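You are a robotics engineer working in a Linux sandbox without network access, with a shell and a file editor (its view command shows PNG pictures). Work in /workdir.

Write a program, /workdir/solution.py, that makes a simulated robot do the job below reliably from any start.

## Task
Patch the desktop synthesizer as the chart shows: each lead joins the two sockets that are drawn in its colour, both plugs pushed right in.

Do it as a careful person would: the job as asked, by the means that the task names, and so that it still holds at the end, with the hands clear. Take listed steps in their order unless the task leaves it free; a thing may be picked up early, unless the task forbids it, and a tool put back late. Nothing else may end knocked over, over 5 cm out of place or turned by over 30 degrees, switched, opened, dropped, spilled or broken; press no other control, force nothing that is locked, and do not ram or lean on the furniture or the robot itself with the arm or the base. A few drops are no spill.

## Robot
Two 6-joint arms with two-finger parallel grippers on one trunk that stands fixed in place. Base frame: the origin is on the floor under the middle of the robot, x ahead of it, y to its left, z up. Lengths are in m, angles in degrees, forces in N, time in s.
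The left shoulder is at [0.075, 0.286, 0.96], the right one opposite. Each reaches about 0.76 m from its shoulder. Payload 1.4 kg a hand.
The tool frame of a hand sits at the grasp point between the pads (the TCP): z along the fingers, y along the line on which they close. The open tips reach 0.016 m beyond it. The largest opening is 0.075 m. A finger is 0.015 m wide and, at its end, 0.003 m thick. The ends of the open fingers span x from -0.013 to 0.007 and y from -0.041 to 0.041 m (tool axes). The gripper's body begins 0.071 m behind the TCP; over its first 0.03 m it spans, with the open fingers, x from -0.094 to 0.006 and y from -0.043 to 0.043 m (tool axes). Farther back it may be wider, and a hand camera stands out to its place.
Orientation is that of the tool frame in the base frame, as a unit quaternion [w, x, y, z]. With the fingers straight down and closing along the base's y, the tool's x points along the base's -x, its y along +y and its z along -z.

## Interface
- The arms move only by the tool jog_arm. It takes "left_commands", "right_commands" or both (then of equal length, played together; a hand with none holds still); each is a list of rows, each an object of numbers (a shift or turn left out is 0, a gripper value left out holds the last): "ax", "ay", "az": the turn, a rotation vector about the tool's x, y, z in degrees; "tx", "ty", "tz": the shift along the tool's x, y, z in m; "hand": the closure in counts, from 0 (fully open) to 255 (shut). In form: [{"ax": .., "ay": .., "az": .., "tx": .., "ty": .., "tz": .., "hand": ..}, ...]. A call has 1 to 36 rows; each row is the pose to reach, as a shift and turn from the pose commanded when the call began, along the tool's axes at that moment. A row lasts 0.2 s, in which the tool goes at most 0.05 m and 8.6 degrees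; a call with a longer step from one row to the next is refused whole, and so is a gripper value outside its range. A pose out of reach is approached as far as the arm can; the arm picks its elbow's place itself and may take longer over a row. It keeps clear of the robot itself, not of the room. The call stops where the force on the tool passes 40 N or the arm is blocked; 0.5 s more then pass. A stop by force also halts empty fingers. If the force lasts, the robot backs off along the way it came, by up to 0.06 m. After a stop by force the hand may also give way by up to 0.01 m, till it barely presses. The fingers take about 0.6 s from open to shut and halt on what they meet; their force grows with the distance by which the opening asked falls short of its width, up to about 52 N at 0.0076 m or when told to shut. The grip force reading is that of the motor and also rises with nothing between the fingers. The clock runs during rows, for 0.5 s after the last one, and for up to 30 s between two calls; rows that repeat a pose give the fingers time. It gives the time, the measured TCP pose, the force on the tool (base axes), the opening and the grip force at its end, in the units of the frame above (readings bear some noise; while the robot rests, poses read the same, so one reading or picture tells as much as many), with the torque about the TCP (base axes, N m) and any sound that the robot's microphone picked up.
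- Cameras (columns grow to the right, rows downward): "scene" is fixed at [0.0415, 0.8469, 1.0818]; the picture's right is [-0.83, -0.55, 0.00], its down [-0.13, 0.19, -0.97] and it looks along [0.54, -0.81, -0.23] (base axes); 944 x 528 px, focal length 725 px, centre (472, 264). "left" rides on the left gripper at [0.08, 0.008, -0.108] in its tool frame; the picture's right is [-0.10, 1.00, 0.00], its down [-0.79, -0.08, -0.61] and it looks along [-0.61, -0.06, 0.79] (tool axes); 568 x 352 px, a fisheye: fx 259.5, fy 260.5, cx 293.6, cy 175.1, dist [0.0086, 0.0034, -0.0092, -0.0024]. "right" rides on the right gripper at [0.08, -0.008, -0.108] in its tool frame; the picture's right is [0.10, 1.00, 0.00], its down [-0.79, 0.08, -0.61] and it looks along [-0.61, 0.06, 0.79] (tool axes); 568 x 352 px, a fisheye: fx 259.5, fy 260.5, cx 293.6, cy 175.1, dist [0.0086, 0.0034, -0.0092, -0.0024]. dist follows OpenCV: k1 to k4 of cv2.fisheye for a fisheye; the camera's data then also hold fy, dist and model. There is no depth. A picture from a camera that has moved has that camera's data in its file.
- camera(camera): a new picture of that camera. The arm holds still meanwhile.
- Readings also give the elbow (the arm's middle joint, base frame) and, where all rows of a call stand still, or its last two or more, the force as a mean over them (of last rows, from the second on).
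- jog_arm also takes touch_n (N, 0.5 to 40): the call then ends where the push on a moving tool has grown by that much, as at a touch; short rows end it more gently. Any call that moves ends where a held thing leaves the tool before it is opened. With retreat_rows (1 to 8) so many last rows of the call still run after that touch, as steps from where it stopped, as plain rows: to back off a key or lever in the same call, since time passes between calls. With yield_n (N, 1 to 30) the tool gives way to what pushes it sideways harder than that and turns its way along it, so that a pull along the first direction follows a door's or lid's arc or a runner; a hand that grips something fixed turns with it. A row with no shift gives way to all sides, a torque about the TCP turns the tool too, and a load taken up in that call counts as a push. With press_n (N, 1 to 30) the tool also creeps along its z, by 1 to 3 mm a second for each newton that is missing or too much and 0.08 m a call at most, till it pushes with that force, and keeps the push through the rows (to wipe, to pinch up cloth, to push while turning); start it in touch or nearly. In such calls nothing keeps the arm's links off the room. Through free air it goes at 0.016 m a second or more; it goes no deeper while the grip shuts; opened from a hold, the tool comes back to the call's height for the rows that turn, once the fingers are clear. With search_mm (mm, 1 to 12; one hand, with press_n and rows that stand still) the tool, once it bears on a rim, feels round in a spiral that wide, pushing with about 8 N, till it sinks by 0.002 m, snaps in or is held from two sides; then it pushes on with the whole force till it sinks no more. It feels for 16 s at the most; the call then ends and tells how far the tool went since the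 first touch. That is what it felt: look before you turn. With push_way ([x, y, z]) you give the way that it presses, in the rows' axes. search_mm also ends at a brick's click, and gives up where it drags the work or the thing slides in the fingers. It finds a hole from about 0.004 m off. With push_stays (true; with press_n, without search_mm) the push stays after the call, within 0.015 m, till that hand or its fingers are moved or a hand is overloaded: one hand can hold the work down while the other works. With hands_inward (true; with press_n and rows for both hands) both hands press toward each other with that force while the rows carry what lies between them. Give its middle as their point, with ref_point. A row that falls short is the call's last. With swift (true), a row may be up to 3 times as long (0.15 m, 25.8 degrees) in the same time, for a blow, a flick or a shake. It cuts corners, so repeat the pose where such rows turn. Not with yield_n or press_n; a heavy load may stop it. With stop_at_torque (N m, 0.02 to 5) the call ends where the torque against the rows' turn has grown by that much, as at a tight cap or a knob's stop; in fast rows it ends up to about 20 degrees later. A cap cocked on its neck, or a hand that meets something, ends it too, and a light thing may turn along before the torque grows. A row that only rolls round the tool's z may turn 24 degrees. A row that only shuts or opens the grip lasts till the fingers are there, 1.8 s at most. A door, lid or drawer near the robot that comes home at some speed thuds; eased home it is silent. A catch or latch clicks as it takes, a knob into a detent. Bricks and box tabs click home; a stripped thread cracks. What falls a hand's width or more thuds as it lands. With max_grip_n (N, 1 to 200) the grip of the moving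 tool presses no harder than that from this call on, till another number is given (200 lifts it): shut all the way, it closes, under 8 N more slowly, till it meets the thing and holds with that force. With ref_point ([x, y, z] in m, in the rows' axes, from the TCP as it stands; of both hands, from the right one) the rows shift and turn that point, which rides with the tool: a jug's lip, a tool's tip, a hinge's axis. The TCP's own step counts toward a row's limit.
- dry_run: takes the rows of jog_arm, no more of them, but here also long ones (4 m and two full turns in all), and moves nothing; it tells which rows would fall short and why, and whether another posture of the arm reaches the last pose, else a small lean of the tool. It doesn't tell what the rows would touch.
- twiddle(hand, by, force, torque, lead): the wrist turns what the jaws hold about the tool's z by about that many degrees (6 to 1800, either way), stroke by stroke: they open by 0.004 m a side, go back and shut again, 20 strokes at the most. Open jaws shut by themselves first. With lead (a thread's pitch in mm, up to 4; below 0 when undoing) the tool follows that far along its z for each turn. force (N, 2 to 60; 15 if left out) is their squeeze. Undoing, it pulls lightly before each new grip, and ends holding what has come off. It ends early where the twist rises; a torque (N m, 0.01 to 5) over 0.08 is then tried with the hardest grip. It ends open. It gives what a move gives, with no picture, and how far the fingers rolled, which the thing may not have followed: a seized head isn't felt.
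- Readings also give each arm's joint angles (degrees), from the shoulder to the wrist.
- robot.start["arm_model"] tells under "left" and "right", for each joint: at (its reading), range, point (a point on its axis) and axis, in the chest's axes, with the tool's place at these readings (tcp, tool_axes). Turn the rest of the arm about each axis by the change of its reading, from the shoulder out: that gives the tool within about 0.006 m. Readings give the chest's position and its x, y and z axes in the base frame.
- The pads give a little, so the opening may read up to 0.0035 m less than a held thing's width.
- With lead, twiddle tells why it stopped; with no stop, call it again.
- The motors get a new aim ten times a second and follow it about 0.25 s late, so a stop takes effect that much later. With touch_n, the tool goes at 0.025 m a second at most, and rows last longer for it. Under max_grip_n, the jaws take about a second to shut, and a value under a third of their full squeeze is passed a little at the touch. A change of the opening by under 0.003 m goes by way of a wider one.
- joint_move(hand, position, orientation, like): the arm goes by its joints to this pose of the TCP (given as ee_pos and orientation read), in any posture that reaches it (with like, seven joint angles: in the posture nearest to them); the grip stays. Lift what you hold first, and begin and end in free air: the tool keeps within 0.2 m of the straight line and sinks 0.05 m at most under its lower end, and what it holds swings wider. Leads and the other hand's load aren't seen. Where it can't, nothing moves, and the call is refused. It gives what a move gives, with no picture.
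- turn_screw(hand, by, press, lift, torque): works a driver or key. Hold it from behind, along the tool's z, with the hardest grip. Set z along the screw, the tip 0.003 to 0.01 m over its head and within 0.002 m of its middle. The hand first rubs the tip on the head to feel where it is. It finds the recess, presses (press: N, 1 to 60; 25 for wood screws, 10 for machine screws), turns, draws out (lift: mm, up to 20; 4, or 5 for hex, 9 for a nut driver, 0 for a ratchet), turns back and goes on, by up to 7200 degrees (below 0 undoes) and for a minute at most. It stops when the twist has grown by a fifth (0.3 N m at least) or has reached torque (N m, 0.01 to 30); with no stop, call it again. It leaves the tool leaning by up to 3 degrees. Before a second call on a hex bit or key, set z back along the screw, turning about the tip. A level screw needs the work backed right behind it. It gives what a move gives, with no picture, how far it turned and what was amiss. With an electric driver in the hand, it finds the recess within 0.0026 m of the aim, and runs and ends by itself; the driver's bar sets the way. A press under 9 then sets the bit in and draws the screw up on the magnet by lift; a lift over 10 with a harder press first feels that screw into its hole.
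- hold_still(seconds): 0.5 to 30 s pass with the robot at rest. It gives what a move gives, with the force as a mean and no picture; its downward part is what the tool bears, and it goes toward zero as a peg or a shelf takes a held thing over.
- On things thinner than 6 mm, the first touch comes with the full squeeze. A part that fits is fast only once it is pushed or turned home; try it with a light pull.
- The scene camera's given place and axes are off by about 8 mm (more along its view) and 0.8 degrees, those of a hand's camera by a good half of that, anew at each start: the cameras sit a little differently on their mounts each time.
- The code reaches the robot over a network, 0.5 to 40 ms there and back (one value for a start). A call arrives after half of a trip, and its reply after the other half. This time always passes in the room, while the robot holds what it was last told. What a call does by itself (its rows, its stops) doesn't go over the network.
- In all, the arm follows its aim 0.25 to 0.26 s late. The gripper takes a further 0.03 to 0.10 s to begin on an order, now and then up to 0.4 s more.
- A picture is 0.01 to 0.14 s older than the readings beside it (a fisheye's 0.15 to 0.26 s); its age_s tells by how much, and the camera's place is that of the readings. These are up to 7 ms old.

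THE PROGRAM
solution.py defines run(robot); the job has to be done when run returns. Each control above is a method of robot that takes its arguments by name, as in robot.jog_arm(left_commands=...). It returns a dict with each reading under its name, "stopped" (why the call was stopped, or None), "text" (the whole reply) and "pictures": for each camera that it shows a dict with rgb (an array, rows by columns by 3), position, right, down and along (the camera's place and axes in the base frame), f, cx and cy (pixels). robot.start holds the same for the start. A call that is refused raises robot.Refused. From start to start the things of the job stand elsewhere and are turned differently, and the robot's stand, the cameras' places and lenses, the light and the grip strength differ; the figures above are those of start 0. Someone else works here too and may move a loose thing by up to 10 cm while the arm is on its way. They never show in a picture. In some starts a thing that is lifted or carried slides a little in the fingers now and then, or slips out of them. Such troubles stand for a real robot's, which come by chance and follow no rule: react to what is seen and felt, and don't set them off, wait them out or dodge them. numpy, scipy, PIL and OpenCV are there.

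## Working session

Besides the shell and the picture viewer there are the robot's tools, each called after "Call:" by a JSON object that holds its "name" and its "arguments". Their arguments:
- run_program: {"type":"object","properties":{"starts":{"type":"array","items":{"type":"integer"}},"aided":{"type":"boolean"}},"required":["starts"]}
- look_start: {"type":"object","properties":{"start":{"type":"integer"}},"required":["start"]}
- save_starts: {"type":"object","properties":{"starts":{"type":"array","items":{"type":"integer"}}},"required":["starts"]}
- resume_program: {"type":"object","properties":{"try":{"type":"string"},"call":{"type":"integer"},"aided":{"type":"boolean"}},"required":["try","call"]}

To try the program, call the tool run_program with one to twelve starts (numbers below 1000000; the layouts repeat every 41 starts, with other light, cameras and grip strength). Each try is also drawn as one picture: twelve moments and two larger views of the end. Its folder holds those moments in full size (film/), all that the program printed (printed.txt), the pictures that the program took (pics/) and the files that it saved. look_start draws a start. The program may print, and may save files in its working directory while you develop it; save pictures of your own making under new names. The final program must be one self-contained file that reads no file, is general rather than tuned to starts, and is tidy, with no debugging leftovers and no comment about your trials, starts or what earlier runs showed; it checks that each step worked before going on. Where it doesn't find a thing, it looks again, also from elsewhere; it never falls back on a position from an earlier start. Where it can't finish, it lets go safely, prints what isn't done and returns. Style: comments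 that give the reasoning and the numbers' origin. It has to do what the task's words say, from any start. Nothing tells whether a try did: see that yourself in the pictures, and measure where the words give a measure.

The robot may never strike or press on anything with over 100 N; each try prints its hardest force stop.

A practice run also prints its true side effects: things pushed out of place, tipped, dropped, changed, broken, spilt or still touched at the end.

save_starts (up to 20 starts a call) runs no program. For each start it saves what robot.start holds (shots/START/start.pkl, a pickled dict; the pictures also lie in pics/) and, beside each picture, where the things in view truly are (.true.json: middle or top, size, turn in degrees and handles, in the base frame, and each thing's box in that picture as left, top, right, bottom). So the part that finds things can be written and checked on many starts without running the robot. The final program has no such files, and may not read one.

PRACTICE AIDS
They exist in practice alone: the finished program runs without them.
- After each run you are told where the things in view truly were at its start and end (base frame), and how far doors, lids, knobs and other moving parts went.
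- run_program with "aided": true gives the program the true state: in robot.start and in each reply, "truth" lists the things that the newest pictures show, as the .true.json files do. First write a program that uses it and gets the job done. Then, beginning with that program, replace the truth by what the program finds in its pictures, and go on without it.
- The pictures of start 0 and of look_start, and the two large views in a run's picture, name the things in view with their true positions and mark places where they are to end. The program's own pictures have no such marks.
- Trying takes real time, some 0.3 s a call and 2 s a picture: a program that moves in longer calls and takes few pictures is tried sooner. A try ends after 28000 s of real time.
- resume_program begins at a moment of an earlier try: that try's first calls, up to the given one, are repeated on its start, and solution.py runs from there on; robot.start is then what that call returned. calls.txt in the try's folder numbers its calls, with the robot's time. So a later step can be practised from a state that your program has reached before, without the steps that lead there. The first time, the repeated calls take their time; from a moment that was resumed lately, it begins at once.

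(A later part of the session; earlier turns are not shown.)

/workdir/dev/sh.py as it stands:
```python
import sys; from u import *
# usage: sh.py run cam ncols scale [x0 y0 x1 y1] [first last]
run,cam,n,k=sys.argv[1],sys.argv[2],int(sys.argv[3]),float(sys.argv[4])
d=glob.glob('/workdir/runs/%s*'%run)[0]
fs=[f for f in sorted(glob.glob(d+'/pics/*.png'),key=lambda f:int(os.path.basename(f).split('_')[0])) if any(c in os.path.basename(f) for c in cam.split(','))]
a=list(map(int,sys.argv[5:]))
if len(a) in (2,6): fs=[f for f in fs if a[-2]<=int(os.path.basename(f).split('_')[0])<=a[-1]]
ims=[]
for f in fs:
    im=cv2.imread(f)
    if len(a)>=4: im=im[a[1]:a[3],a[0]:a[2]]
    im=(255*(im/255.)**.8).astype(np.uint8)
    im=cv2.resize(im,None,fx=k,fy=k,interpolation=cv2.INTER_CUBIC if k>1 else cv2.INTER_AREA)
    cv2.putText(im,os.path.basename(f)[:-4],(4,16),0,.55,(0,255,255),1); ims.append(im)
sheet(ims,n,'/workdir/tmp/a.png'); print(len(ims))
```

```bash
cd /workdir; cut -c1-200 runs/010_start0/printed.txt | tail -n +7; cd dev; python3 sh.py 010 left 8 1.1 210 70 380 290 16 200
```

```text
Traceback (most recent call last):
  File "solution.py", line 537, in run
    try: experiment(spy)
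         ~~~~~~~~~~^^^^^
  File "solution.py", line 564, in experiment
    L.swing(c+[0,0,.10],Rm,.03); L.move(c+[0,0,.03],Rm); tr()
    ~~~~~~~^^^^^^^^^^^^^^^^^^^^
  File "solution.py", line 492, in swing
    raise Trouble("the %s arm cannot reach %s" % (self.name, np.round(p, 3)))
<run_path>.Trouble: the left arm cannot reach [ 0.37 -0.01  0.84]

calls 10
                                                                                                                                                                                                        Traceback (most recent call last):
  File "/workdir/dev/sh.py", line 15, in <module>
    sheet(ims,n,'/workdir/tmp/a.png'); print(len(ims))
    ~~~~~^^^^^^^^^^^^^^^^^^^^^^^^^^^^
  File "/workdir/dev/u.py", line 20, in sheet
    h=max(i.shape[0] for i in ims);w=max(i.shape[1] for i in ims)
ValueError: max() iterable argument is empty
```

View /workdir/tmp/a.png

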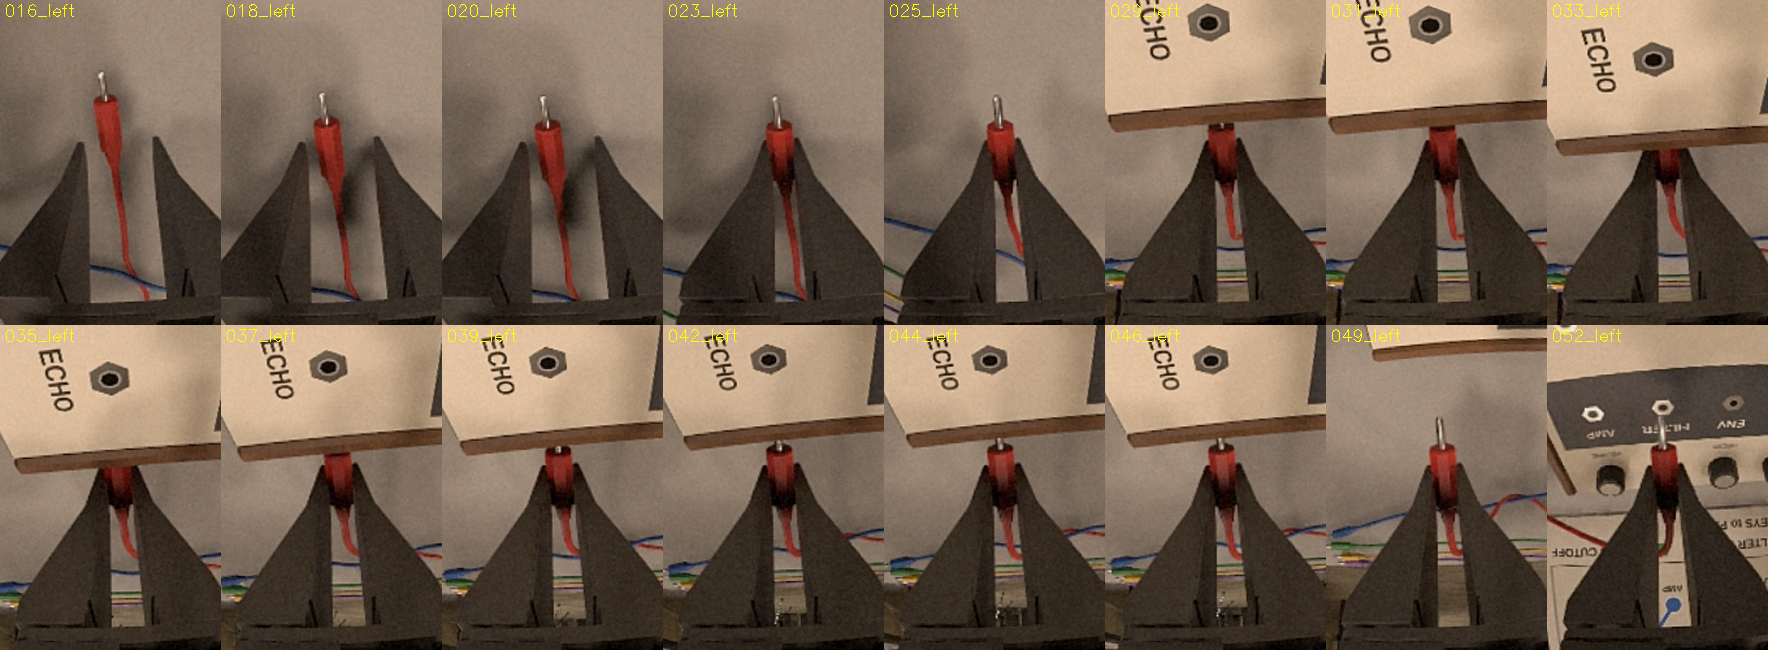

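```bash
cd /workdir && ls . src dev runs && cat src/a_geo.py src/b_panel.py
```

```text
.:
dev
pics
runs
shots
solution.py
src
start0
tmp

dev:
build.sh
cal1.py
cal2.py
cal3.py
harness.py
id1.py
lib0.py
panel1.py
sh.py
t_panel.py
tips.py
u.py
vis0.py
x1.py
x2.py
xs.py

runs:
004_start0
005_start0
006_start0
007_start0
007_start1
007_start2
007_start3
008_start0
009_start0
010_start0

src:
a_geo.py
b_panel.py
c_arm.py
import cv2
import numpy as np

# ---------------------------------------------------------------- geometry

UP = np.array([0.0, 0.0, 1.0])
DEG = np.pi / 180


def unit(v):
    return v / (np.linalg.norm(v, axis=-1, keepdims=True) + 1e-12)


def turn(w):
    """Rotation matrix of a rotation vector (rad)."""
    return cv2.Rodrigues(np.asarray(w, float))[0]


def turn_of(R):
    """Rotation vector (rad) of a rotation matrix."""
    v = np.array([R[2, 1] - R[1, 2], R[0, 2] - R[2, 0], R[1, 0] - R[0, 1]]) / 2
    s, c = np.linalg.norm(v), (np.trace(R) - 1) / 2
    if s < 1e-6 and c < 0:
        return cv2.Rodrigues(R)[0].ravel()
    return v * (np.arctan2(s, c) / s if s > 1e-12 else 1)


def frame(columns):
    """The rotation nearest to three rounded axes."""
    u, _, v = np.linalg.svd(np.array(columns, float).T)
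    return u @ v


def quat_frame(q):
    q = unit(np.array(q, float))
    return turn(unit(q[1:]) * 2 * np.arctan2(np.linalg.norm(q[1:]), q[0]))


def heading(a):
    return np.array([np.cos(a), np.sin(a), 0.0])


def azimuth(v):
    return np.arctan2(v[1], v[0])


def wrap(a):
    return (a + np.pi) % (2 * np.pi) - np.pi


def flat(v):
    return v * np.array([1.0, 1.0, 0.0])


def hand_frame(side, lean=0.0):
    """Fingers down, the camera toward azimuth `side`. With lean > 0 the fingers point away
    from the camera's side, which lowers the camera."""
    x = heading(side)
    return np.array([x, np.cross(-UP, x), -UP]).T @ turn([0, -lean, 0])


def sample(image, uv, fill=np.nan):
    """Image values at sub-pixel places (..., 2); `fill` outside the picture."""
    places = np.clip(uv, -99, 9999).astype(np.float32).reshape(-1, uv.shape[-2], 2)
    parts = [cv2.remap(image, places[i:i + 30000], None, cv2.INTER_LINEAR, borderValue=(fill,) * 4)
             for i in range(0, len(places), 30000)]
    return np.concatenate(parts).reshape(uv.shape[:-1] + image.shape[2:])


def peaks(rows):
    """Sub-sample place of each row's maximum, and its value."""
    rows = np.nan_to_num(rows, nan=-9.0)
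    i, r = np.clip(rows.argmax(1), 1, rows.shape[1] - 2), np.arange(len(rows))
    a, b, c = rows[r, i - 1], rows[r, i], rows[r, i + 1]
    return i + np.clip(0.5 * (a - c) / np.minimum(a - 2 * b + c, -1e-6), -1, 1), b


def robust_fit(residuals, x, prior_info, scales):
    """Gauss-Newton with a prior at x = 0; residuals beyond the (shrinking) scale lose their
    weight. Returns x and its information matrix."""
    for scale in scales:
        r = residuals(x)
        J = np.stack([(residuals(x + 1e-5 * e) - r) / 1e-5 for e in np.eye(len(x))], 1)
        w = 1 / (scale * (1 + (r / scale) ** 2)) ** 2
        info = J.T @ (J * w[:, None]) + prior_info
        x = x - np.linalg.solve(info, J.T @ (w * r) + prior_info @ x)
    return x, info


class View:
    """A picture with its lens and its camera's pose (axes R as columns, place C)."""

    def __init__(self, picture):
        self.rgb = np.asarray(picture["rgb"])
        self.f = np.array([picture["f"], picture.get("fy", picture["f"])])
        self.c = np.array([picture["cx"], picture["cy"]])
        self.dist = picture["dist"] if picture.get("model") == "fisheye" else None
        self.R = frame([picture["right"], picture["down"], picture["along"]])
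        self.C = np.array(picture["position"], float)
        # The offset of 12 keeps the grain of black parts from looking like contrast.
        self.grey = cv2.cvtColor(self.rgb, cv2.COLOR_RGB2GRAY).astype(np.float32) + 12
        self.log = np.log(self.grey)

    def _bend(self, angle):
        k, t = self.dist, np.minimum(angle * angle, 1.8)
        return 1 + t * (k[0] + t * (k[1] + t * (k[2] + t * k[3])))

    def pixel(self, points, R=None, C=None):
        X = (points - (self.C if C is None else C)) @ (self.R if R is None else R)
        if self.dist is None:
            return self.c + self.f * X[..., :2] / np.maximum(X[..., 2:], 1e-3)
        r = np.hypot(X[..., 0], X[..., 1]) + 1e-12
        angle = np.arctan2(r, X[..., 2])
        return self.c + self.f * X[..., :2] * (angle * self._bend(angle) / r)[..., None]

    def ray(self, uv):
        m = (np.asarray(uv, float) - self.c) / self.f
        if self.dist is None:
            return unit(np.concatenate([m, np.ones_like(m[..., :1])], -1)) @ self.R.T
        angle = bent = np.linalg.norm(m, axis=-1, keepdims=True)
        for _ in range(4):
            angle = bent / self._bend(angle)
        return np.concatenate([unit(m) * np.sin(angle), np.cos(angle)], -1) @ self.R.T

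    def on_level(self, uv, z):
        d = self.ray(uv)
        return self.C + d * ((z - self.C[2]) / np.minimum(d[..., 2:], -1e-3))


def ground_grid(centre, reach, cell):
    """Points of a level square round `centre`; columns run along x, rows along y."""
    steps = np.arange(-round(reach / cell), round(reach / cell) + 1) * cell
    x, y = np.meshgrid(steps, steps)
    return centre + np.stack([x, y, 0 * x], -1)


# ---------------------------------------------------------------- the synthesizer's panel
# Panel frame: origin in the middle of its face, x to the player's right, y to the back.
# The figures are the instrument's own, measured on rectified pictures of it.

CASE = np.array([0.168, 0.085])      # half length and half depth, wooden cheeks included
CASE_HEIGHT = 0.040
FACE_X = 0.159                       # where the cream face meets the cheeks
BAND_X, BAND_Y = 0.1532, (-0.0178, 0.0347)    # the dark stripe behind the outputs
SOCKETS = np.array([[(i - 3.5) * 0.037, y, 0.0005] for y in (0.007, -0.049) for i in range(8)])


def panel_edges():
    """Points on the panel's printed edges, each with its normal toward the bright side."""
    lines = [((-0.145, BAND_Y[0]), (0.145, BAND_Y[0]), (0, -1), 30),
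             ((-0.145, BAND_Y[1]), (0.145, BAND_Y[1]), (0, 1), 30),
             ((-0.150, -CASE[1]), (0.150, -CASE[1]), (0, 1), 20)]
    for s in (-1, 1):
        lines += [((s * BAND_X, -0.012), (s * BAND_X, 0.030), (s, 0), 6),
                  ((s * FACE_X, -0.078), (s * FACE_X, 0.075), (-s, 0), 12)]
    points = np.vstack([np.linspace((*a, 0), (*b, 0), n) for a, b, _, n in lines])
    normals = np.vstack([np.tile((*normal, 0.0), (n, 1)) for _, _, normal, n in lines])
    return points, normals


EDGE_POINTS, EDGE_NORMALS = panel_edges()


class Panel:
    """Where the synthesizer stands."""

    def __init__(self, centre, yaw):
        self.centre, self.yaw, self.R = np.array(centre, float), yaw, turn(UP * yaw)
        self.table = self.centre[2] - CASE_HEIGHT

    def world(self, local):
        return self.centre + np.asarray(local) @ self.R.T

    def local(self, world):
        return (world - self.centre) @ self.R

    def gap(self, world):
        """Level distance of points from the case; negative above it."""
        d = np.abs(self.local(world)[..., :2]) - CASE
        return np.linalg.norm(np.maximum(d, 0), axis=-1) + np.minimum(d.max(-1), 0)


def search_panel(view, near, reach, yaws):
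    """Coarse search: the view, laid flat at the panel's height, is correlated with the
    pattern of cream face, dark stripe and dark surround. Returns (score, Panel)."""
    cell, size = 0.004, 0.2
    grid = ground_grid(near, reach + size, cell)
    seen = sample(cv2.GaussianBlur(view.log, (0, 0), 1.2), view.pixel(grid))
    seen = np.where(np.isnan(seen), np.nanmedian(view.log), seen).astype(np.float32)
    best = (-1.0, None)
    for yaw in yaws:
        x, y, _ = np.moveaxis(ground_grid(np.zeros(3), size, cell) @ turn(UP * yaw), -1, 0)
        face = (abs(x) < FACE_X) & (abs(y) < CASE[1])
        band = (abs(x) < BAND_X) & (y > BAND_Y[0]) & (y < BAND_Y[1])
        knobs = (x > -0.065) & (x < 0.14) & (y > 0.055)
        used = (abs(x) < CASE[0] + 0.002) & (y < CASE[1]) & (y > -CASE[1] - 0.008) & ~knobs
        score = cv2.matchTemplate(seen, (face & ~band).astype(np.float32), cv2.TM_CCOEFF_NORMED,
                                  mask=used.astype(np.float32))
        score = np.nan_to_num(score, nan=-1, posinf=-1, neginf=-1)
        score[score > 1] = -1
        r, c = np.unravel_index(score.argmax(), score.shape)
        if score[r, c] > best[0]:
            half = round(size / cell)
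            best = (float(score[r, c]), Panel(grid[r + half, c + half], yaw))
    return best


def find_edges(view, pixel, reach):
    """The strongest dark-to-bright step within `reach` px of each expected edge point."""
    at = pixel(EDGE_POINTS)
    along = unit(pixel(EDGE_POINTS + np.cross(EDGE_NORMALS, UP) * 1e-3) - at)
    normal = along[:, ::-1] * [1, -1]
    normal *= np.sign(((pixel(EDGE_POINTS + EDGE_NORMALS * 1e-3) - at) * normal).sum(1))[:, None]
    steps = np.arange(-reach - 3, reach + 3.1, 0.5)
    strips = (at[:, None, None] + normal[:, None, None] * steps[:, None]
              + along[:, None, None] * np.arange(-2, 3)[:, None, None])
    profile = sample(view.grey, strips).mean(1)
    steps = steps[3:-3]
    place, _ = peaks((profile[:, 6:] - profile[:, :-6]) * (1 - 0.3 * (steps / (reach + 3)) ** 2))
    ratio = (profile[:, 6:] / profile[:, :-6])[np.arange(len(at)), np.round(place).astype(int)]
    found = np.flatnonzero(np.nan_to_num(ratio) > 1.35)
    return found, (at + normal * (steps[0] + place / 2)[:, None])[found], normal[found]


def find_holes(view, pixel, reach):
    """Open sockets: a 4 mm spot that is darker than its nut nearly all the way round."""
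    ring = np.array([heading(a) for a in np.arange(12) * np.pi / 6])
    steps = np.arange(-reach, reach + 0.1, 0.5)
    shifts = np.stack(np.meshgrid(steps, steps), -1)[:, :, None]
    found, places = [], []
    for k, hole in enumerate(SOCKETS):
        inner = sample(view.log, shifts + pixel(hole + np.vstack([ring[::2] * 0.0012, 0 * UP]))).mean(-1)
        outer = sample(view.log, shifts + pixel(hole + ring * 0.0035))
        score = np.nan_to_num(outer.mean(-1) - inner)
        at = np.unravel_index(score.argmax(), score.shape)
        inside = 0 < min(at) and max(at) < len(steps) - 1
        if inside and score[at] > 0.15 and np.sort(outer[at])[1] - inner[at] > 0.08:
            found.append(k)
            place = peaks(np.array([score[at[0]], score[:, at[1]]]))[0]
            places.append(pixel(hole) + place / 2 - reach)
    return np.array(found, int), np.reshape(places, (-1, 2))


def track_panel(view, panel, prior_cov, reaches):
    """Fits the camera's pose to the panel's edges and holes. Returns the correction (turn
    about the camera, shift; world axes), its information, and the numbers of edge points
    and of holes that agree with it."""
    def projection(x):
        R, C = turn(x[:3]) @ view.R, view.C + x[3:]
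        return lambda local: view.pixel(panel.world(local), R, C)

    def residuals(x):
        pixel = projection(x)
        return np.r_[((pixel(EDGE_POINTS[edges]) - edge_at) * normals).sum(1),
                     (pixel(SOCKETS[holes]) - hole_at).ravel()]

    x, prior_info = np.zeros(6), np.linalg.inv(prior_cov)
    holes, hole_at = np.zeros(0, int), np.zeros((0, 2))
    for reach in reaches:
        edges, edge_at, normals = find_edges(view, projection(x), reach)
        if reach <= 5:
            holes, hole_at = find_holes(view, projection(x), reach)
        x, info = robust_fit(residuals, x, prior_info, [max(0.6, reach / k) for k in (1.5, 2.5, 4, 6)])
    fits = np.abs(residuals(x)) < 0.8
    return x, info, int(fits[:len(edges)].sum()), int(fits[len(edges):].reshape(-1, 2).all(1).sum())
```

```bash
cd /workdir && cat src/c_arm.py dev/harness.py dev/xs.py dev/x2.py dev/build.sh dev/sh.py dev/u.py
```

```text
# ---------------------------------------------------------------- an arm

OPEN = 0.075
FINGER_CORNER = np.array([[0.0065, -0.039, 0.015], [0.0065, 0.039, 0.015]])   # open tips, as seen
# A joint trails its command by about this much (friction over stiffness), shoulder to wrist.
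PLAY = np.array([0.33, 0.58, 0.45, 0.36, 0.42, 0.42]) * DEG
# Calibration state: steady joint offsets, backlash, camera mount (turn, shift), base shift.
OFFSETS, BACKLASH, MOUNT_TURN, MOUNT_SHIFT, BASE = (slice(*s) for s in
                                                    ((0, 6), (6, 12), (12, 15), (15, 18), (18, 21)))
BACKLASH_SIGMA = 0.25 * DEG


class Trouble(Exception):
    """A step did not work out; the caller looks again and tries anew."""


class Arm:
    """One arm with its hand camera.

    The readings come from the motors and are off by degrees, so every picture that shows the
    panel updates a Kalman filter of the joints' offsets and the camera's mount. All poses
    that this class takes and gives are true ones, in the frame in which the panel was found."""

    def __init__(self, robot, name):
        self.robot, self.name = robot, name
        start = robot.start
        model = start["arm_model"][name]
        chest, axes = np.array(start["chest position"]), frame(start["chest axes"])
        self.moving = [i for i, (low, high) in enumerate(model["range"]) if high > low]
        self.q0 = np.array(model["at"])[self.moving] * DEG
        self.limits = np.array(model["range"])[self.moving] * DEG
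        self.points = np.array(model["point"])[self.moving] @ axes.T + chest
        self.axes = unit(np.array(model["axis"])[self.moving] @ axes.T)
        self.p0, self.R0 = axes @ model["tcp"] + chest, axes @ frame(model["tool_axes"])
        self.x = np.zeros(21)
        self.cov = np.diag(np.r_[[2 * DEG] * 6, [BACKLASH_SIGMA] * 6, [0.5 * DEG] * 3,
                                 [0.004] * 3, [0.012] * 3] ** 2)
        self.q = self.q0
        self.take(start)
        self.aim = self.q.copy()          # the joint angles last commanded
        camera = View(start["pictures"][name])
        p, R = self.forward(self.q)[:2]
        self.mount = R.T @ camera.R, R.T @ (camera.C - p)

    # -- kinematics

    def forward(self, q):
        """TCP place and frame at joint angles q, with the joints' axes and points."""
        R, t, axes, points = np.eye(3), np.zeros(3), [], []
        for axis, point, angle in zip(self.axes, self.points, q - self.q0):
            axes.append(R @ axis)
            points.append(R @ point + t)
            R = R @ turn(axis * angle)
            t = points[-1] - R @ point
        return R @ self.p0 + t, R @ self.R0, np.array(axes), np.array(points)

    def inverse(self, p, R, q):
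        for _ in range(30):
            p1, R1, axes, points = self.forward(q)
            error = np.r_[p - p1, turn_of(R @ R1.T)]
            if np.abs(error).max() < 1e-5:
                return q
            J = np.vstack([np.cross(axes, p1 - points).T, axes.T])
            step = np.linalg.solve(J.T @ J + 1e-6 * np.eye(6), J.T @ error)
            q = q + step * min(1, 0.5 / np.abs(step).max())
        return None

    def pose(self, q=None):
        p, R = self.forward((self.q if q is None else q) + self.x[OFFSETS] + self.x[BACKLASH])[:2]
        return p + self.x[BASE], R

    def joints_for(self, p, R, margin=3 * DEG, near=None):
        """The readings at which the hand truly has this pose, or None if out of reach."""
        if near is None:      # an elbow-up posture that faces the place
            swing = azimuth(p - self.points[0])
            roll = wrap(azimuth(R[:, 0] - R[:, 2] * R[2, 0]) - swing - np.pi)
            near = np.array([swing * self.axes[0, 2], 0.7, 1.4, 0.9, np.pi / 2,
                             np.clip(roll * np.sign(self.axes[5, 2]), -2, 2)])
        offset = self.x[OFFSETS] + self.x[BACKLASH]
        q = self.inverse(p - self.x[BASE], R, near + offset)
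        if q is None:
            return None
        q = q - offset
        # Under 20 degrees the elbow is so straight that small moves swing it widely.
        inside = (q > self.limits[:, 0] + margin).all() and (q < self.limits[:, 1] - margin).all()
        return q if inside and q[2] > 20 * DEG else None

    # -- readings and calibration

    def take(self, reply):
        name = self.name
        angles = np.array(reply[name + "_joint angles"])[self.moving] * DEG
        q = self.inverse(np.array(reply[name + "_ee_pos"]), quat_frame(reply[name + "_orientation"]), angles)
        q = angles if q is None else q
        # What is known of a joint's backlash fades as the joint travels.
        keep = np.ones(21)
        keep[BACKLASH] = np.exp(-np.abs(q - self.q) / (4 * DEG))
        self.x, self.cov = self.x * keep, self.cov * np.outer(keep, keep)
        self.cov += np.diag((1 - keep ** 2) * BACKLASH_SIGMA ** 2)
        self.q, self.opening = q, reply[name + "_opening"]
        self.force = np.array(reply[name + "_force"])

    def place_camera(self, view):
        """Sets the view's pose from the calibration; returns its Jacobian in the state."""
        p, R, axes, points = self.forward(self.q + self.x[OFFSETS] + self.x[BACKLASH])
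        C = p + R @ (self.mount[1] + self.x[MOUNT_SHIFT])
        view.R, view.C = R @ turn(self.x[MOUNT_TURN]) @ self.mount[0], C + self.x[BASE]
        view.hand = p + self.x[BASE], R
        H = np.zeros((6, 21))
        H[:, OFFSETS] = H[:, BACKLASH] = np.vstack([axes.T, np.cross(axes, C - points).T])
        H[:3, MOUNT_TURN], H[3:, MOUNT_SHIFT], H[3:, BASE] = R, R, np.eye(3)
        return H

    def register(self, view, panel, reaches=(9, 4, 2.5), guess=None):
        """Calibrates on the panel if the view shows enough of it."""
        H = self.place_camera(view)
        cov = H @ self.cov @ H.T
        first = np.zeros(6)
        if guess is not None:     # begin where the coarse search saw the panel
            first = np.r_[UP * wrap(panel.yaw - guess.yaw), panel.world(guess.local(view.C)) - view.C]
            view.R, view.C = turn(first[:3]) @ view.R, view.C + first[3:]
        x, info, view.edges, view.holes = track_panel(view, panel, cov, reaches)
        view.registered = view.edges >= 25 and view.edges + 4 * view.holes >= 50
        if view.registered:
            gain = self.cov @ H.T @ np.linalg.inv(cov)
            self.x = self.x + gain @ (x + first)
            self.cov = self.cov - gain @ (cov - np.linalg.inv(info)) @ gain.T
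        self.place_camera(view)
        return view.registered

    def picture(self):
        view = View(self.robot.camera(camera=self.name)["pictures"][self.name])
        view.registered = False
        self.place_camera(view)
        return view

    def register_fingers(self, views):
        """Calibrates the mount on the open fingertips. They stay dark in every view while the
        background changes, so the brightest of the views shows them cleanly."""
        view, bright = views[0], np.max([v.grey for v in views], 0)

        def expected(x):
            R, C = turn(x[MOUNT_TURN]) @ self.mount[0], self.mount[1] + x[MOUNT_SHIFT]
            return view.pixel(FINGER_CORNER, R, C).ravel()

        seen = [finger_corner(bright, uv) for uv in expected(self.x).reshape(2, 2)]
        if any(s is None for s in seen):
            return False
        H = np.stack([(expected(self.x + 1e-5 * e) - expected(self.x)) / 1e-5 for e in np.eye(21)], 1)
        error, spread = np.ravel(seen) - expected(self.x), H @ self.cov @ H.T + 0.5 ** 2 * np.eye(4)
        if error @ np.linalg.solve(spread, error) > 40:
            return False
        gain = self.cov @ H.T @ np.linalg.inv(spread)
        self.x, self.cov = self.x + gain @ error, self.cov - gain @ H @ self.cov
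        return True

    # -- motion

    def play(self, path, opening=None, **options):
        """Commands a list of joint readings as rows; long steps are split to fit a row."""
        rows, last = [], self.aim
        for q in path:
            (p0, R0), (p1, R1) = self.forward(last)[:2], self.forward(q)[:2]
            n = int(max(np.linalg.norm(p1 - p0) / 0.036, np.linalg.norm(turn_of(R0.T @ R1)) / (6.5 * DEG),
                        np.abs(q - last).max() / (8 * DEG))) + 1
            rows += list(np.linspace(last, q, n + 1)[1:])
            last = q
        for first in range(0, len(rows), 36):
            p0, R0 = self.forward(self.aim)[:2]
            commands = []
            for q in rows[first:first + 36]:
                p, R = self.forward(q)[:2]
                values = np.r_[(p - p0) @ R0, turn_of(R0.T @ R) / DEG].tolist()
                commands.append(dict(zip(("tx", "ty", "tz", "ax", "ay", "az"), values)))
                if opening is not None:
                    commands[-1]["hand"] = int(round(255 * (1 - opening / OPEN)))
            reply = self.robot.jog_arm(**{self.name + "_commands": commands}, **options)
            self.take(reply)
            self.aim = q
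            if reply["stopped"] or "out of reach" in reply["text"]:
                self.aim = self.q.copy()
                raise Trouble("the %s arm was stopped: %s" % (self.name, reply["stopped"] or "out of reach"))
        return reply

    def lead(self, q, before):
        """The command that makes the joints come to rest at q when they come from `before`."""
        return q + PLAY * np.clip((q - before) / (0.15 * DEG), -1, 1)

    def settle_aim(self):
        """In free air the command cannot lie much farther from the joints than their play;
        this mends the record of it after calls that shift the command on their own."""
        self.aim = self.q + np.clip(self.aim - self.q, -1.5 * PLAY, 1.5 * PLAY)

    def line(self, p, R, step=0.02, start=None):
        """Joint readings along the straight way to a pose, or None if part is out of reach."""
        q = self.q if start is None else start
        p0, R0 = self.pose(q)
        w = turn_of(R @ R0.T)
        n = int(max(np.linalg.norm(p - p0) / step, np.linalg.norm(w) / (6 * DEG) * min(1, 0.02 / step))) + 1
        path = []
        for a in np.arange(1, n + 1) / n:
            q = self.joints_for(p0 + a * (p - p0), turn(a * w) @ R0, 1.2 * DEG, q)
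            if q is None:
                return None
            path.append(q)
        return path

    def follow(self, path, opening=None, free=True, **options):
        rows = [self.lead(q, before) for before, q in zip([self.q] + path, path)]
        self.play(rows + rows[-1:] * (2 if len(rows) > 2 else 1), opening, **options)
        if free:
            self.settle_aim()

    def move(self, p, R=None, opening=None, step=0.02, free=True, **options):
        """Straight to a pose."""
        path = self.line(p, self.pose()[1] if R is None else R, step)
        if path is None:
            raise Trouble("the %s arm cannot reach %s" % (self.name, np.round(p, 3)))
        self.follow(path, opening, free, **options)

    def swing(self, p, R, opening=None):
        """To a pose by the joints, for long ways in free air."""
        q = self.joints_for(p, R)
        if q is None:
            raise Trouble("the %s arm cannot reach %s" % (self.name, np.round(p, 3)))
        self.follow([self.q + (q - self.q) * a for a in (0.04, 0.96, 1)], opening)

    def grip(self, opening, force=200):
        self.play([self.aim] * 2, opening, max_grip_n=force)


def finger_corner(grey, uv):
    """The top end of a dark finger within some 20 px of uv, or None."""
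    zoom, x0, y0 = 6, int(uv[0]) - 24, int(uv[1]) - 22
    patch = cv2.resize(grey[y0:y0 + 48, x0:x0 + 48], None, fx=zoom, fy=zoom, interpolation=cv2.INTER_CUBIC)
    dark, bright = np.percentile(patch, 4), np.percentile(patch[:30 * zoom], 35)
    _, labels, stats, _ = cv2.connectedComponentsWithStats((patch < (dark + bright) / 2).astype(np.uint8))
    top, height = stats[:, cv2.CC_STAT_TOP], stats[:, cv2.CC_STAT_HEIGHT]
    fingers = 1 + np.flatnonzero(((top + height == len(patch)) & (top > 0) & (height > 6 * zoom))[1:])
    if bright < 1.6 * dark or len(fingers) != 1:
        return None
    columns = np.flatnonzero(labels[top[fingers[0]] + 3 * zoom] == fingers[0])
    if not 3 * zoom < len(columns) < 11 * zoom:
        return None
    return np.array([x0 + (columns.mean() + 0.5) / zoom - 0.5, y0 + top[fingers[0]] / zoom - 0.5])


# ======== development harness
import pickle, traceback, time, copyreg
np.set_printoptions(precision=2, suppress=True, linewidth=200)
class Spy:
    Refused = Exception
    def __init__(s, robot):
        s._r = robot; s.start = robot.start; s.n = 0; s.truth = robot.start.get('truth'); s.Refused = robot.Refused; s.pics = 2; s.last = {}
    def __getattr__(s, k):
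        if k.startswith('_'): raise AttributeError(k)
        def f(**kw):
            r = getattr(s._r, k)(**kw); s.n += 1; s.last.update(r)
            if r.get('truth'): s.truth = r['truth']
            for l in r['text'].split('\n'):
                if not l.startswith(('t:', 'left_', 'right_', 'chest', 'taken', 'left joints', 'right joints')): print('   |#%d' % s.n, l[:300])
            return r
        return f
    def __reduce__(s): return (dict, ())
def things(spy, name):
    T = spy.truth; T = T['things'] if isinstance(T, dict) else T
    return [t for t in T if name in t['name']]
def run(robot):
    spy = Spy(robot)
    try: experiment(spy)
    except Exception: print(traceback.format_exc()[-900:])
    print('calls', spy.n); print(' ' * 2500)
def setup(robot):
    v=View(robot.start['pictures']['scene'])
    sc,P=search_panel(v,np.array([.5,.25,.78]),.35,np.arange(-140,-40,5)*DEG)
    x,info,ne,nh=track_panel(v,P,np.diag([1*DEG]*2+[3*DEG]+[.015]*3)**2,(16,8,4,2.5))
    P=Panel(v.C+turn(x[:3]).T@(P.centre-v.C-x[3:]),P.yaw-x[2])
    L=Arm(robot,'left'); R=Arm(robot,'right'); views=[]
    for k,(lx,ly,h,da,lean) in enumerate([(.03,-.04,.13,0,15),(.12,-.03,.10,55,20),(.17,-.12,.07,0,5),(-.08,-.03,.10,-55,20),(0,-.05,.06,0,25)]):
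        p=P.world([lx,ly,h]); L.swing(p,hand_frame(P.yaw-np.pi/2+da*DEG,lean*DEG))
        v=L.picture(); views.append(v)
        if k==0:
            sc,g=search_panel(v,P.centre,.08,P.yaw+np.arange(-12,13,3)*DEG); L.register(v,P,(20,10,4,2.5),g)
        else: L.register(v,P,(16,8,4,2.5))
        print(v.edges,v.holes,L.x[OFFSETS]/DEG,L.x[15:]*1e3,(L.pose()[0]-p)*1e3)
    print(L.register_fingers(views),L.x[OFFSETS]/DEG,L.x[12:15]/DEG,L.x[15:]*1e3)
    return P,L,R
def experiment(robot):
    sy=things(robot,'synth')[0]; TP=Panel([*sy['centre'][:2],.78],sy['yaw']*DEG)
    P,L,R=setup(robot)
    W=lambda c:P.world(TP.local(np.array(c)))
    def tr(tag=''):
        v=L.picture(); L.register(v,P); p,Rm=L.pose()
        for t in things(robot,'red patch plug'):
            if np.linalg.norm(W(t['centre'])-p)<.05: print(robot.n,tag,'in tool',((W(t['centre'])-p)@Rm*1e3).round(1),'tilt',t['tilt'],'lean %.1f'%(np.arcsin(-Rm[2,0])/DEG),'local',(P.local(p+Rm@G)*1e3).round(1),L.force,L.opening,robot.last['left_finger_force'])
    c=W([.3466,-.0142,.7455]); Rm=hand_frame(142*DEG,-20*DEG); G=np.array([-.003,0,.0095])
    L.swing(c+[0,0,.10],Rm,.03); L.move(c+[0,0,.03],Rm); tr()
    L.move(c-Rm@G+[0,0,.004],Rm); tr()
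    L.play([L.aim]*5,press_n=2,push_way=(-UP@Rm).tolist()); tr('pressed'); L.aim=L.q.copy()
    L.grip(0,3); tr()
    L.move(c+[0,0,.08],Rm); tr()
    Rm=hand_frame(P.yaw+np.pi,25*DEG)
    def at(d,z): L.move(P.world([CASE[0]+d,-.05,-.024+z])-Rm@G,Rm,free=False)
    at(.05,.06); at(.035,.02); tr()
    for d,z in [(.022,.02),(.016,.023),(.010,.026),(.004,.028),(-.002,.030),(-.006,.032)]:
        at(d,z); tr(str(d))
    L.grip(0); tr()
    at(.02,.032); at(.02,.1); tr()
    L.move(P.world(SOCKETS[6]+[0,0,.06]),hand_frame(P.yaw-np.pi/2,25*DEG)); tr(); robot.camera(camera='scene')
    pickle.dump((P.__dict__,{k:v for k,v in L.__dict__.items() if k!='robot'}),open('state.pkl','wb'))
#!/bin/bash
# build.sh [experiment.py]: src parts (+ development harness) -> solution.py
cd /workdir
if [ -z "$1" ]; then cat src/[a-z]_*.py > solution.py; else cat src/[a-z]_*.py dev/harness.py "$@" > solution.py; fi
python3 -c "import ast;ast.parse(open('solution.py').read())"
import sys; from u import *
# usage: sh.py run cam ncols scale [x0 y0 x1 y1] [first last]
run,cam,n,k=sys.argv[1],sys.argv[2],int(sys.argv[3]),float(sys.argv[4])
d=glob.glob('/workdir/runs/%s*'%run)[0]
fs=[f for f in sorted(glob.glob(d+'/pics/*.png'),key=lambda f:int(os.path.basename(f).split('_')[0])) if any(c in os.path.basename(f) for c in cam.split(','))]
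a=list(map(int,sys.argv[5:]))
if len(a) in (2,6): fs=[f for f in fs if a[-2]<=int(os.path.basename(f).split('_')[0])<=a[-1]]
ims=[]
for f in fs:
    im=cv2.imread(f)
    if len(a)>=4: im=im[a[1]:a[3],a[0]:a[2]]
    im=(255*(im/255.)**.8).astype(np.uint8)
    im=cv2.resize(im,None,fx=k,fy=k,interpolation=cv2.INTER_CUBIC if k>1 else cv2.INTER_AREA)
    cv2.putText(im,os.path.basename(f)[:-4],(4,16),0,.55,(0,255,255),1); ims.append(im)
sheet(ims,n,'/workdir/tmp/a.png'); print(len(ims))
import numpy as np, cv2, json, pickle, glob, os
from scipy.spatial.transform import Rotation as Rot
from scipy.optimize import least_squares
def loadpic(path):
    d=json.load(open(path[:-4]+'.json')); d['rgb']=cv2.imread(path)[:,:,::-1].copy(); return d
def camR(p):
    R=np.array([p['right'],p['down'],p['along']],float).T
    u,_,v=np.linalg.svd(R); return u@v
def proj(p,X):
    X=np.asarray(X,float)
    if p.get('model')=='fisheye':
        r=np.hypot(X[...,0],X[...,1])+1e-12; th=np.arctan2(r,X[...,2]); k=p['dist']; t2=th*th
        s=th*(1+t2*(k[0]+t2*(k[1]+t2*(k[2]+t2*k[3]))))/r
        return np.stack([p['cx']+p['f']*s*X[...,0],p['cy']+p['fy']*s*X[...,1]],-1)
    return np.stack([p['cx']+p['f']*X[...,0]/X[...,2],p['cy']+p['f']*X[...,1]/X[...,2]],-1)
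def zoom(im,x0,y0,x1,y1,k,grid=10):
    z=cv2.resize(im[y0:y1,x0:x1],None,fx=k,fy=k,interpolation=cv2.INTER_CUBIC)
    return z
def sheet(ims,n,out):
    h=max(i.shape[0] for i in ims);w=max(i.shape[1] for i in ims)
    ims=[cv2.copyMakeBorder(i if i.ndim==3 else np.dstack([i]*3),0,h-i.shape[0],0,w-i.shape[1],cv2.BORDER_CONSTANT) for i in ims]
    while len(ims)%n: ims.append(ims[0]*0)
    cv2.imwrite(out,np.vstack([np.hstack(ims[r:r+n]) for r in range(0,len(ims),n)]))
```

View /workdir/start0/pics/000_scene.png

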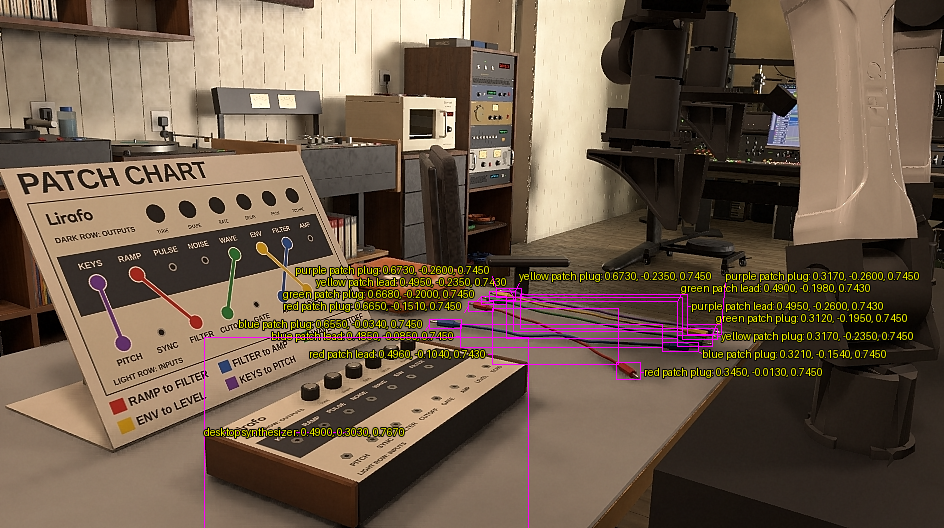

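```bash
cd /workdir && cat dev/x1.py; ls runs/009_start0 runs/009_start0/pics; cat shots/0/pics/*scene*.true.json | python3 -c "
import json,sys
d=json.load(sys.stdin)
d=d['things'] if isinstance(d,dict) else d
for t in d: print(t)
" | cut -c1-330
```

```text
def setup(robot):
    v=View(robot.start['pictures']['scene'])
    sc,P=search_panel(v,np.array([.5,.25,.78]),.35,np.arange(-140,-40,5)*DEG)
    x,info,ne,nh=track_panel(v,P,np.diag([1*DEG]*2+[3*DEG]+[.015]*3)**2,(16,8,4,2.5))
    P=Panel(v.C+turn(x[:3]).T@(P.centre-v.C-x[3:]),P.yaw-x[2])
    L=Arm(robot,'left'); R=Arm(robot,'right'); views=[]
    for k,(lx,ly,h,da,lean) in enumerate([(.03,-.04,.13,0,15),(.12,-.03,.10,55,20),(.17,-.12,.07,0,5),(-.08,-.03,.10,-55,20),(0,-.05,.06,0,25)]):
        p=P.world([lx,ly,h]); L.swing(p,hand_frame(P.yaw-np.pi/2+da*DEG,lean*DEG))
        v=L.picture(); views.append(v)
        if k==0:
            sc,g=search_panel(v,P.centre,.08,P.yaw+np.arange(-12,13,3)*DEG); L.register(v,P,(20,10,4,2.5),g)
        else: L.register(v,P,(16,8,4,2.5))
        print(v.edges,v.holes,L.x[OFFSETS]/DEG,L.x[15:]*1e3,(L.pose()[0]-p)*1e3)
    print(L.register_fingers(views),L.x[OFFSETS]/DEG,L.x[12:15]/DEG,L.x[15:]*1e3)
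    return P,L,R
def experiment(robot):
    sy=things(robot,'synth')[0]; TP=Panel([*sy['centre'][:2],.78],sy['yaw']*DEG)
    P,L,R=setup(robot)
    W=lambda c:P.world(TP.local(np.array(c)))
    def tr(tag=''):
        v=L.picture(); L.register(v,P); p,Rm=L.pose()
        for t in things(robot,'red patch plug'):
            if np.linalg.norm(W(t['centre'])-p)<.05: print(robot.n,tag,'plug in tool',(W(t['centre'])-p)@Rm*1e3,'tilt',t['tilt'],'lean %.1f'%(np.arcsin(-Rm[2,0])/DEG),'local',P.local(p)*1e3,v.edges,v.holes,L.force,L.opening)
    c=W([.3466,-.0142,.7455]); Rm=hand_frame(142*DEG); G=np.array([-.001,0,.0105])
    L.swing(c+[0,0,.10],Rm,.03); L.move(c+[0,0,.03],Rm); tr()
    L.move(c-Rm@G+[0,0,.004],Rm); tr()
    L.play([L.aim]*5,press_n=3); tr('pressed'); L.aim=L.q.copy()
    L.grip(0); tr()
    L.move(c+[0,0,.08],Rm); tr()
    Rm=hand_frame(P.yaw+np.pi,20*DEG)
    def at(d,z): L.move(P.world([CASE[0]+d,-.05,-.022+z])-Rm@G,Rm,free=False)
    at(.05,.06); at(.04,.01); tr()
    L.grip(0,6); tr()
    for d,z in [(.03,.01),(.024,.014),(.018,.021),(.012,.025),(.006,.027),(0,.028)]:
        at(d,z); tr(str(d))
    L.grip(0); tr()
    at(.02,.03); at(.02,.1); tr(); robot.camera(camera='scene')
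    L.move(P.world(SOCKETS[6]+[0,0,.055]),hand_frame(P.yaw-np.pi/2,20*DEG)); tr(); robot.camera(camera='scene')
    pickle.dump((P.__dict__,{k:v for k,v in L.__dict__.items() if k!='robot'}),open('state.pkl','wb'))
runs/009_start0:
calls.txt
film
film.png
pics
printed.txt
solution.py
state.pkl

runs/009_start0/pics:
000_left.json
000_left.png
000_right.json
000_right.png
000_scene.json
000_scene.png
002_left.json
002_left.png
005_left.json
005_left.png
007_left.json
007_left.png
010_left.json
010_left.png
012_left.json
012_left.png
016_left.json
016_left.png
018_left.json
018_left.png
020_left.json
020_left.png
023_left.json
023_left.png
025_left.json
025_left.png
029_left.json
029_left.png
031_left.json
031_left.png
033_left.json
033_left.png
035_left.json
035_left.png
037_left.json
037_left.png
039_left.json
039_left.png
042_left.json
042_left.png
044_left.json
044_left.png
046_left.json
046_left.png
049_left.json
049_left.png
050_scene.json
050_scene.png
052_left.json
052_left.png
053_scene.json
053_scene.png
{'name': 'red patch lead', 'centre': [0.496, -0.104, 0.743], 'corners': [[0.641, -0.15, 0.745], [0.641, -0.15, 0.745], [0.364, -0.028, 0.745], [0.364, -0.028, 0.745]], 'top_z': 0.746, 'box': [492, 308, 618, 364]}
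{'name': 'red patch plug', 'centre': [0.345, -0.013, 0.745], 'size': [0.011, 0.011, 0.052], 'yaw': -125.0, 'tilt': 90, 'foot_top_z': [0.74, 0.751], 'box': [616, 362, 640, 379]}
{'name': 'red patch plug', 'centre': [0.665, -0.151, 0.745], 'size': [0.011, 0.011, 0.052], 'yaw': 89.0, 'tilt': 90, 'foot_top_z': [0.74, 0.751], 'box': [468, 301, 493, 311]}
{'name': 'blue patch lead', 'centre': [0.485, -0.085, 0.745], 'corners': [[0.343, -0.144, 0.745], [0.632, -0.041, 0.745], [0.632, -0.041, 0.745], [0.343, -0.144, 0.745]], 'top_z': 0.749, 'box': [460, 324, 662, 347]}
{'name': 'blue patch plug', 'centre': [0.321, -0.154, 0.745], 'size': [0.011, 0.011, 0.052], 'yaw': 115.0, 'tilt': 90, 'foot_top_z': [0.74, 0.751], 'box': [662, 342, 698, 351]}
{'name': 'blue patch plug', 'centre': [0.655, -0.034, 0.745], 'size': [0.011, 0.011, 0.052], 'yaw': 106.0, 'tilt': 90, 'foot_top_z': [0.74, 0.751], 'box': [429, 319, 461, 328]}
{'name': 'green patch lead', 'centre': [0.49, -0.198, 0.743], 'corners': [[0.336, -0.196, 0.745], [0.644, -0.2, 0.745], [0.644, -0.2, 0.745], [0.336, -0.196, 0.745]], 'top_z': 0.746, 'box': [506, 301, 677, 338]}
{'name': 'green patch plug', 'centre': [0.312, -0.195, 0.745], 'size': [0.011, 0.011, 0.052], 'yaw': -86.0, 'tilt': 90, 'foot_top_z': [0.74, 0.751], 'box': [677, 335, 712, 346]}
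{'name': 'green patch plug', 'centre': [0.668, -0.2, 0.745], 'size': [0.011, 0.011, 0.052], 'yaw': 92.0, 'tilt': 90, 'foot_top_z': [0.74, 0.751], 'box': [481, 296, 506, 304]}
{'name': 'yellow patch lead', 'centre': [0.495, -0.235, 0.743], 'corners': [[0.341, -0.235, 0.745], [0.649, -0.235, 0.745], [0.649, -0.235, 0.745], [0.341, -0.235, 0.745]], 'top_z': 0.746, 'box': [513, 297, 682, 331]}
{'name': 'yellow patch plug', 'centre': [0.317, -0.235, 0.745], 'size': [0.011, 0.011, 0.052], 'yaw': -84.0, 'tilt': 90, 'foot_top_z': [0.74, 0.751], 'box': [682, 328, 717, 339]}
{'name': 'yellow patch plug', 'centre': [0.673, -0.235, 0.745], 'size': [0.011, 0.011, 0.052], 'yaw': 95.0, 'tilt': 90, 'foot_top_z': [0.74, 0.751], 'box': [489, 291, 515, 300]}
{'name': 'purple patch lead', 'centre': [0.495, -0.26, 0.743], 'corners': [[0.341, -0.26, 0.745], [0.649, -0.26, 0.745], [0.649, -0.26, 0.745], [0.341, -0.26, 0.745]], 'top_z': 0.746, 'box': [520, 294, 687, 328]}
{'name': 'purple patch plug', 'centre': [0.317, -0.26, 0.745], 'size': [0.011, 0.011, 0.052], 'yaw': -84.0, 'tilt': 90, 'foot_top_z': [0.74, 0.751], 'box': [687, 324, 721, 334]}
{'name': 'purple patch plug', 'centre': [0.673, -0.26, 0.745], 'size': [0.011, 0.011, 0.052], 'yaw': 95.0, 'tilt': 90, 'foot_top_z': [0.74, 0.751], 'box': [496, 288, 521, 297]}
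{'name': 'desktop synthesizer', 'centre': [0.49, 0.303, 0.767], 'size': [0.336, 0.17, 0.055], 'yaw': -86.0, 'tilt': 0, 'foot_top_z': [0.74, 0.795], 'box': [204, 337, 528, 528]}
```

```bash
cd /workdir && sed -i 's/hand_frame(142\*DEG,-20\*DEG)/hand_frame(142*DEG,-8*DEG)/; s/c+\[0,0,.10\]/c+[0,0,.07]/' dev/x2.py && sed -i 's/L.move(c+\[0,0,.08\],Rm)/L.move(c+[0,0,.06],Rm)/' dev/x2.py && dev/build.sh dev/xs.py dev/x2.py
```

```text
(no output)
```

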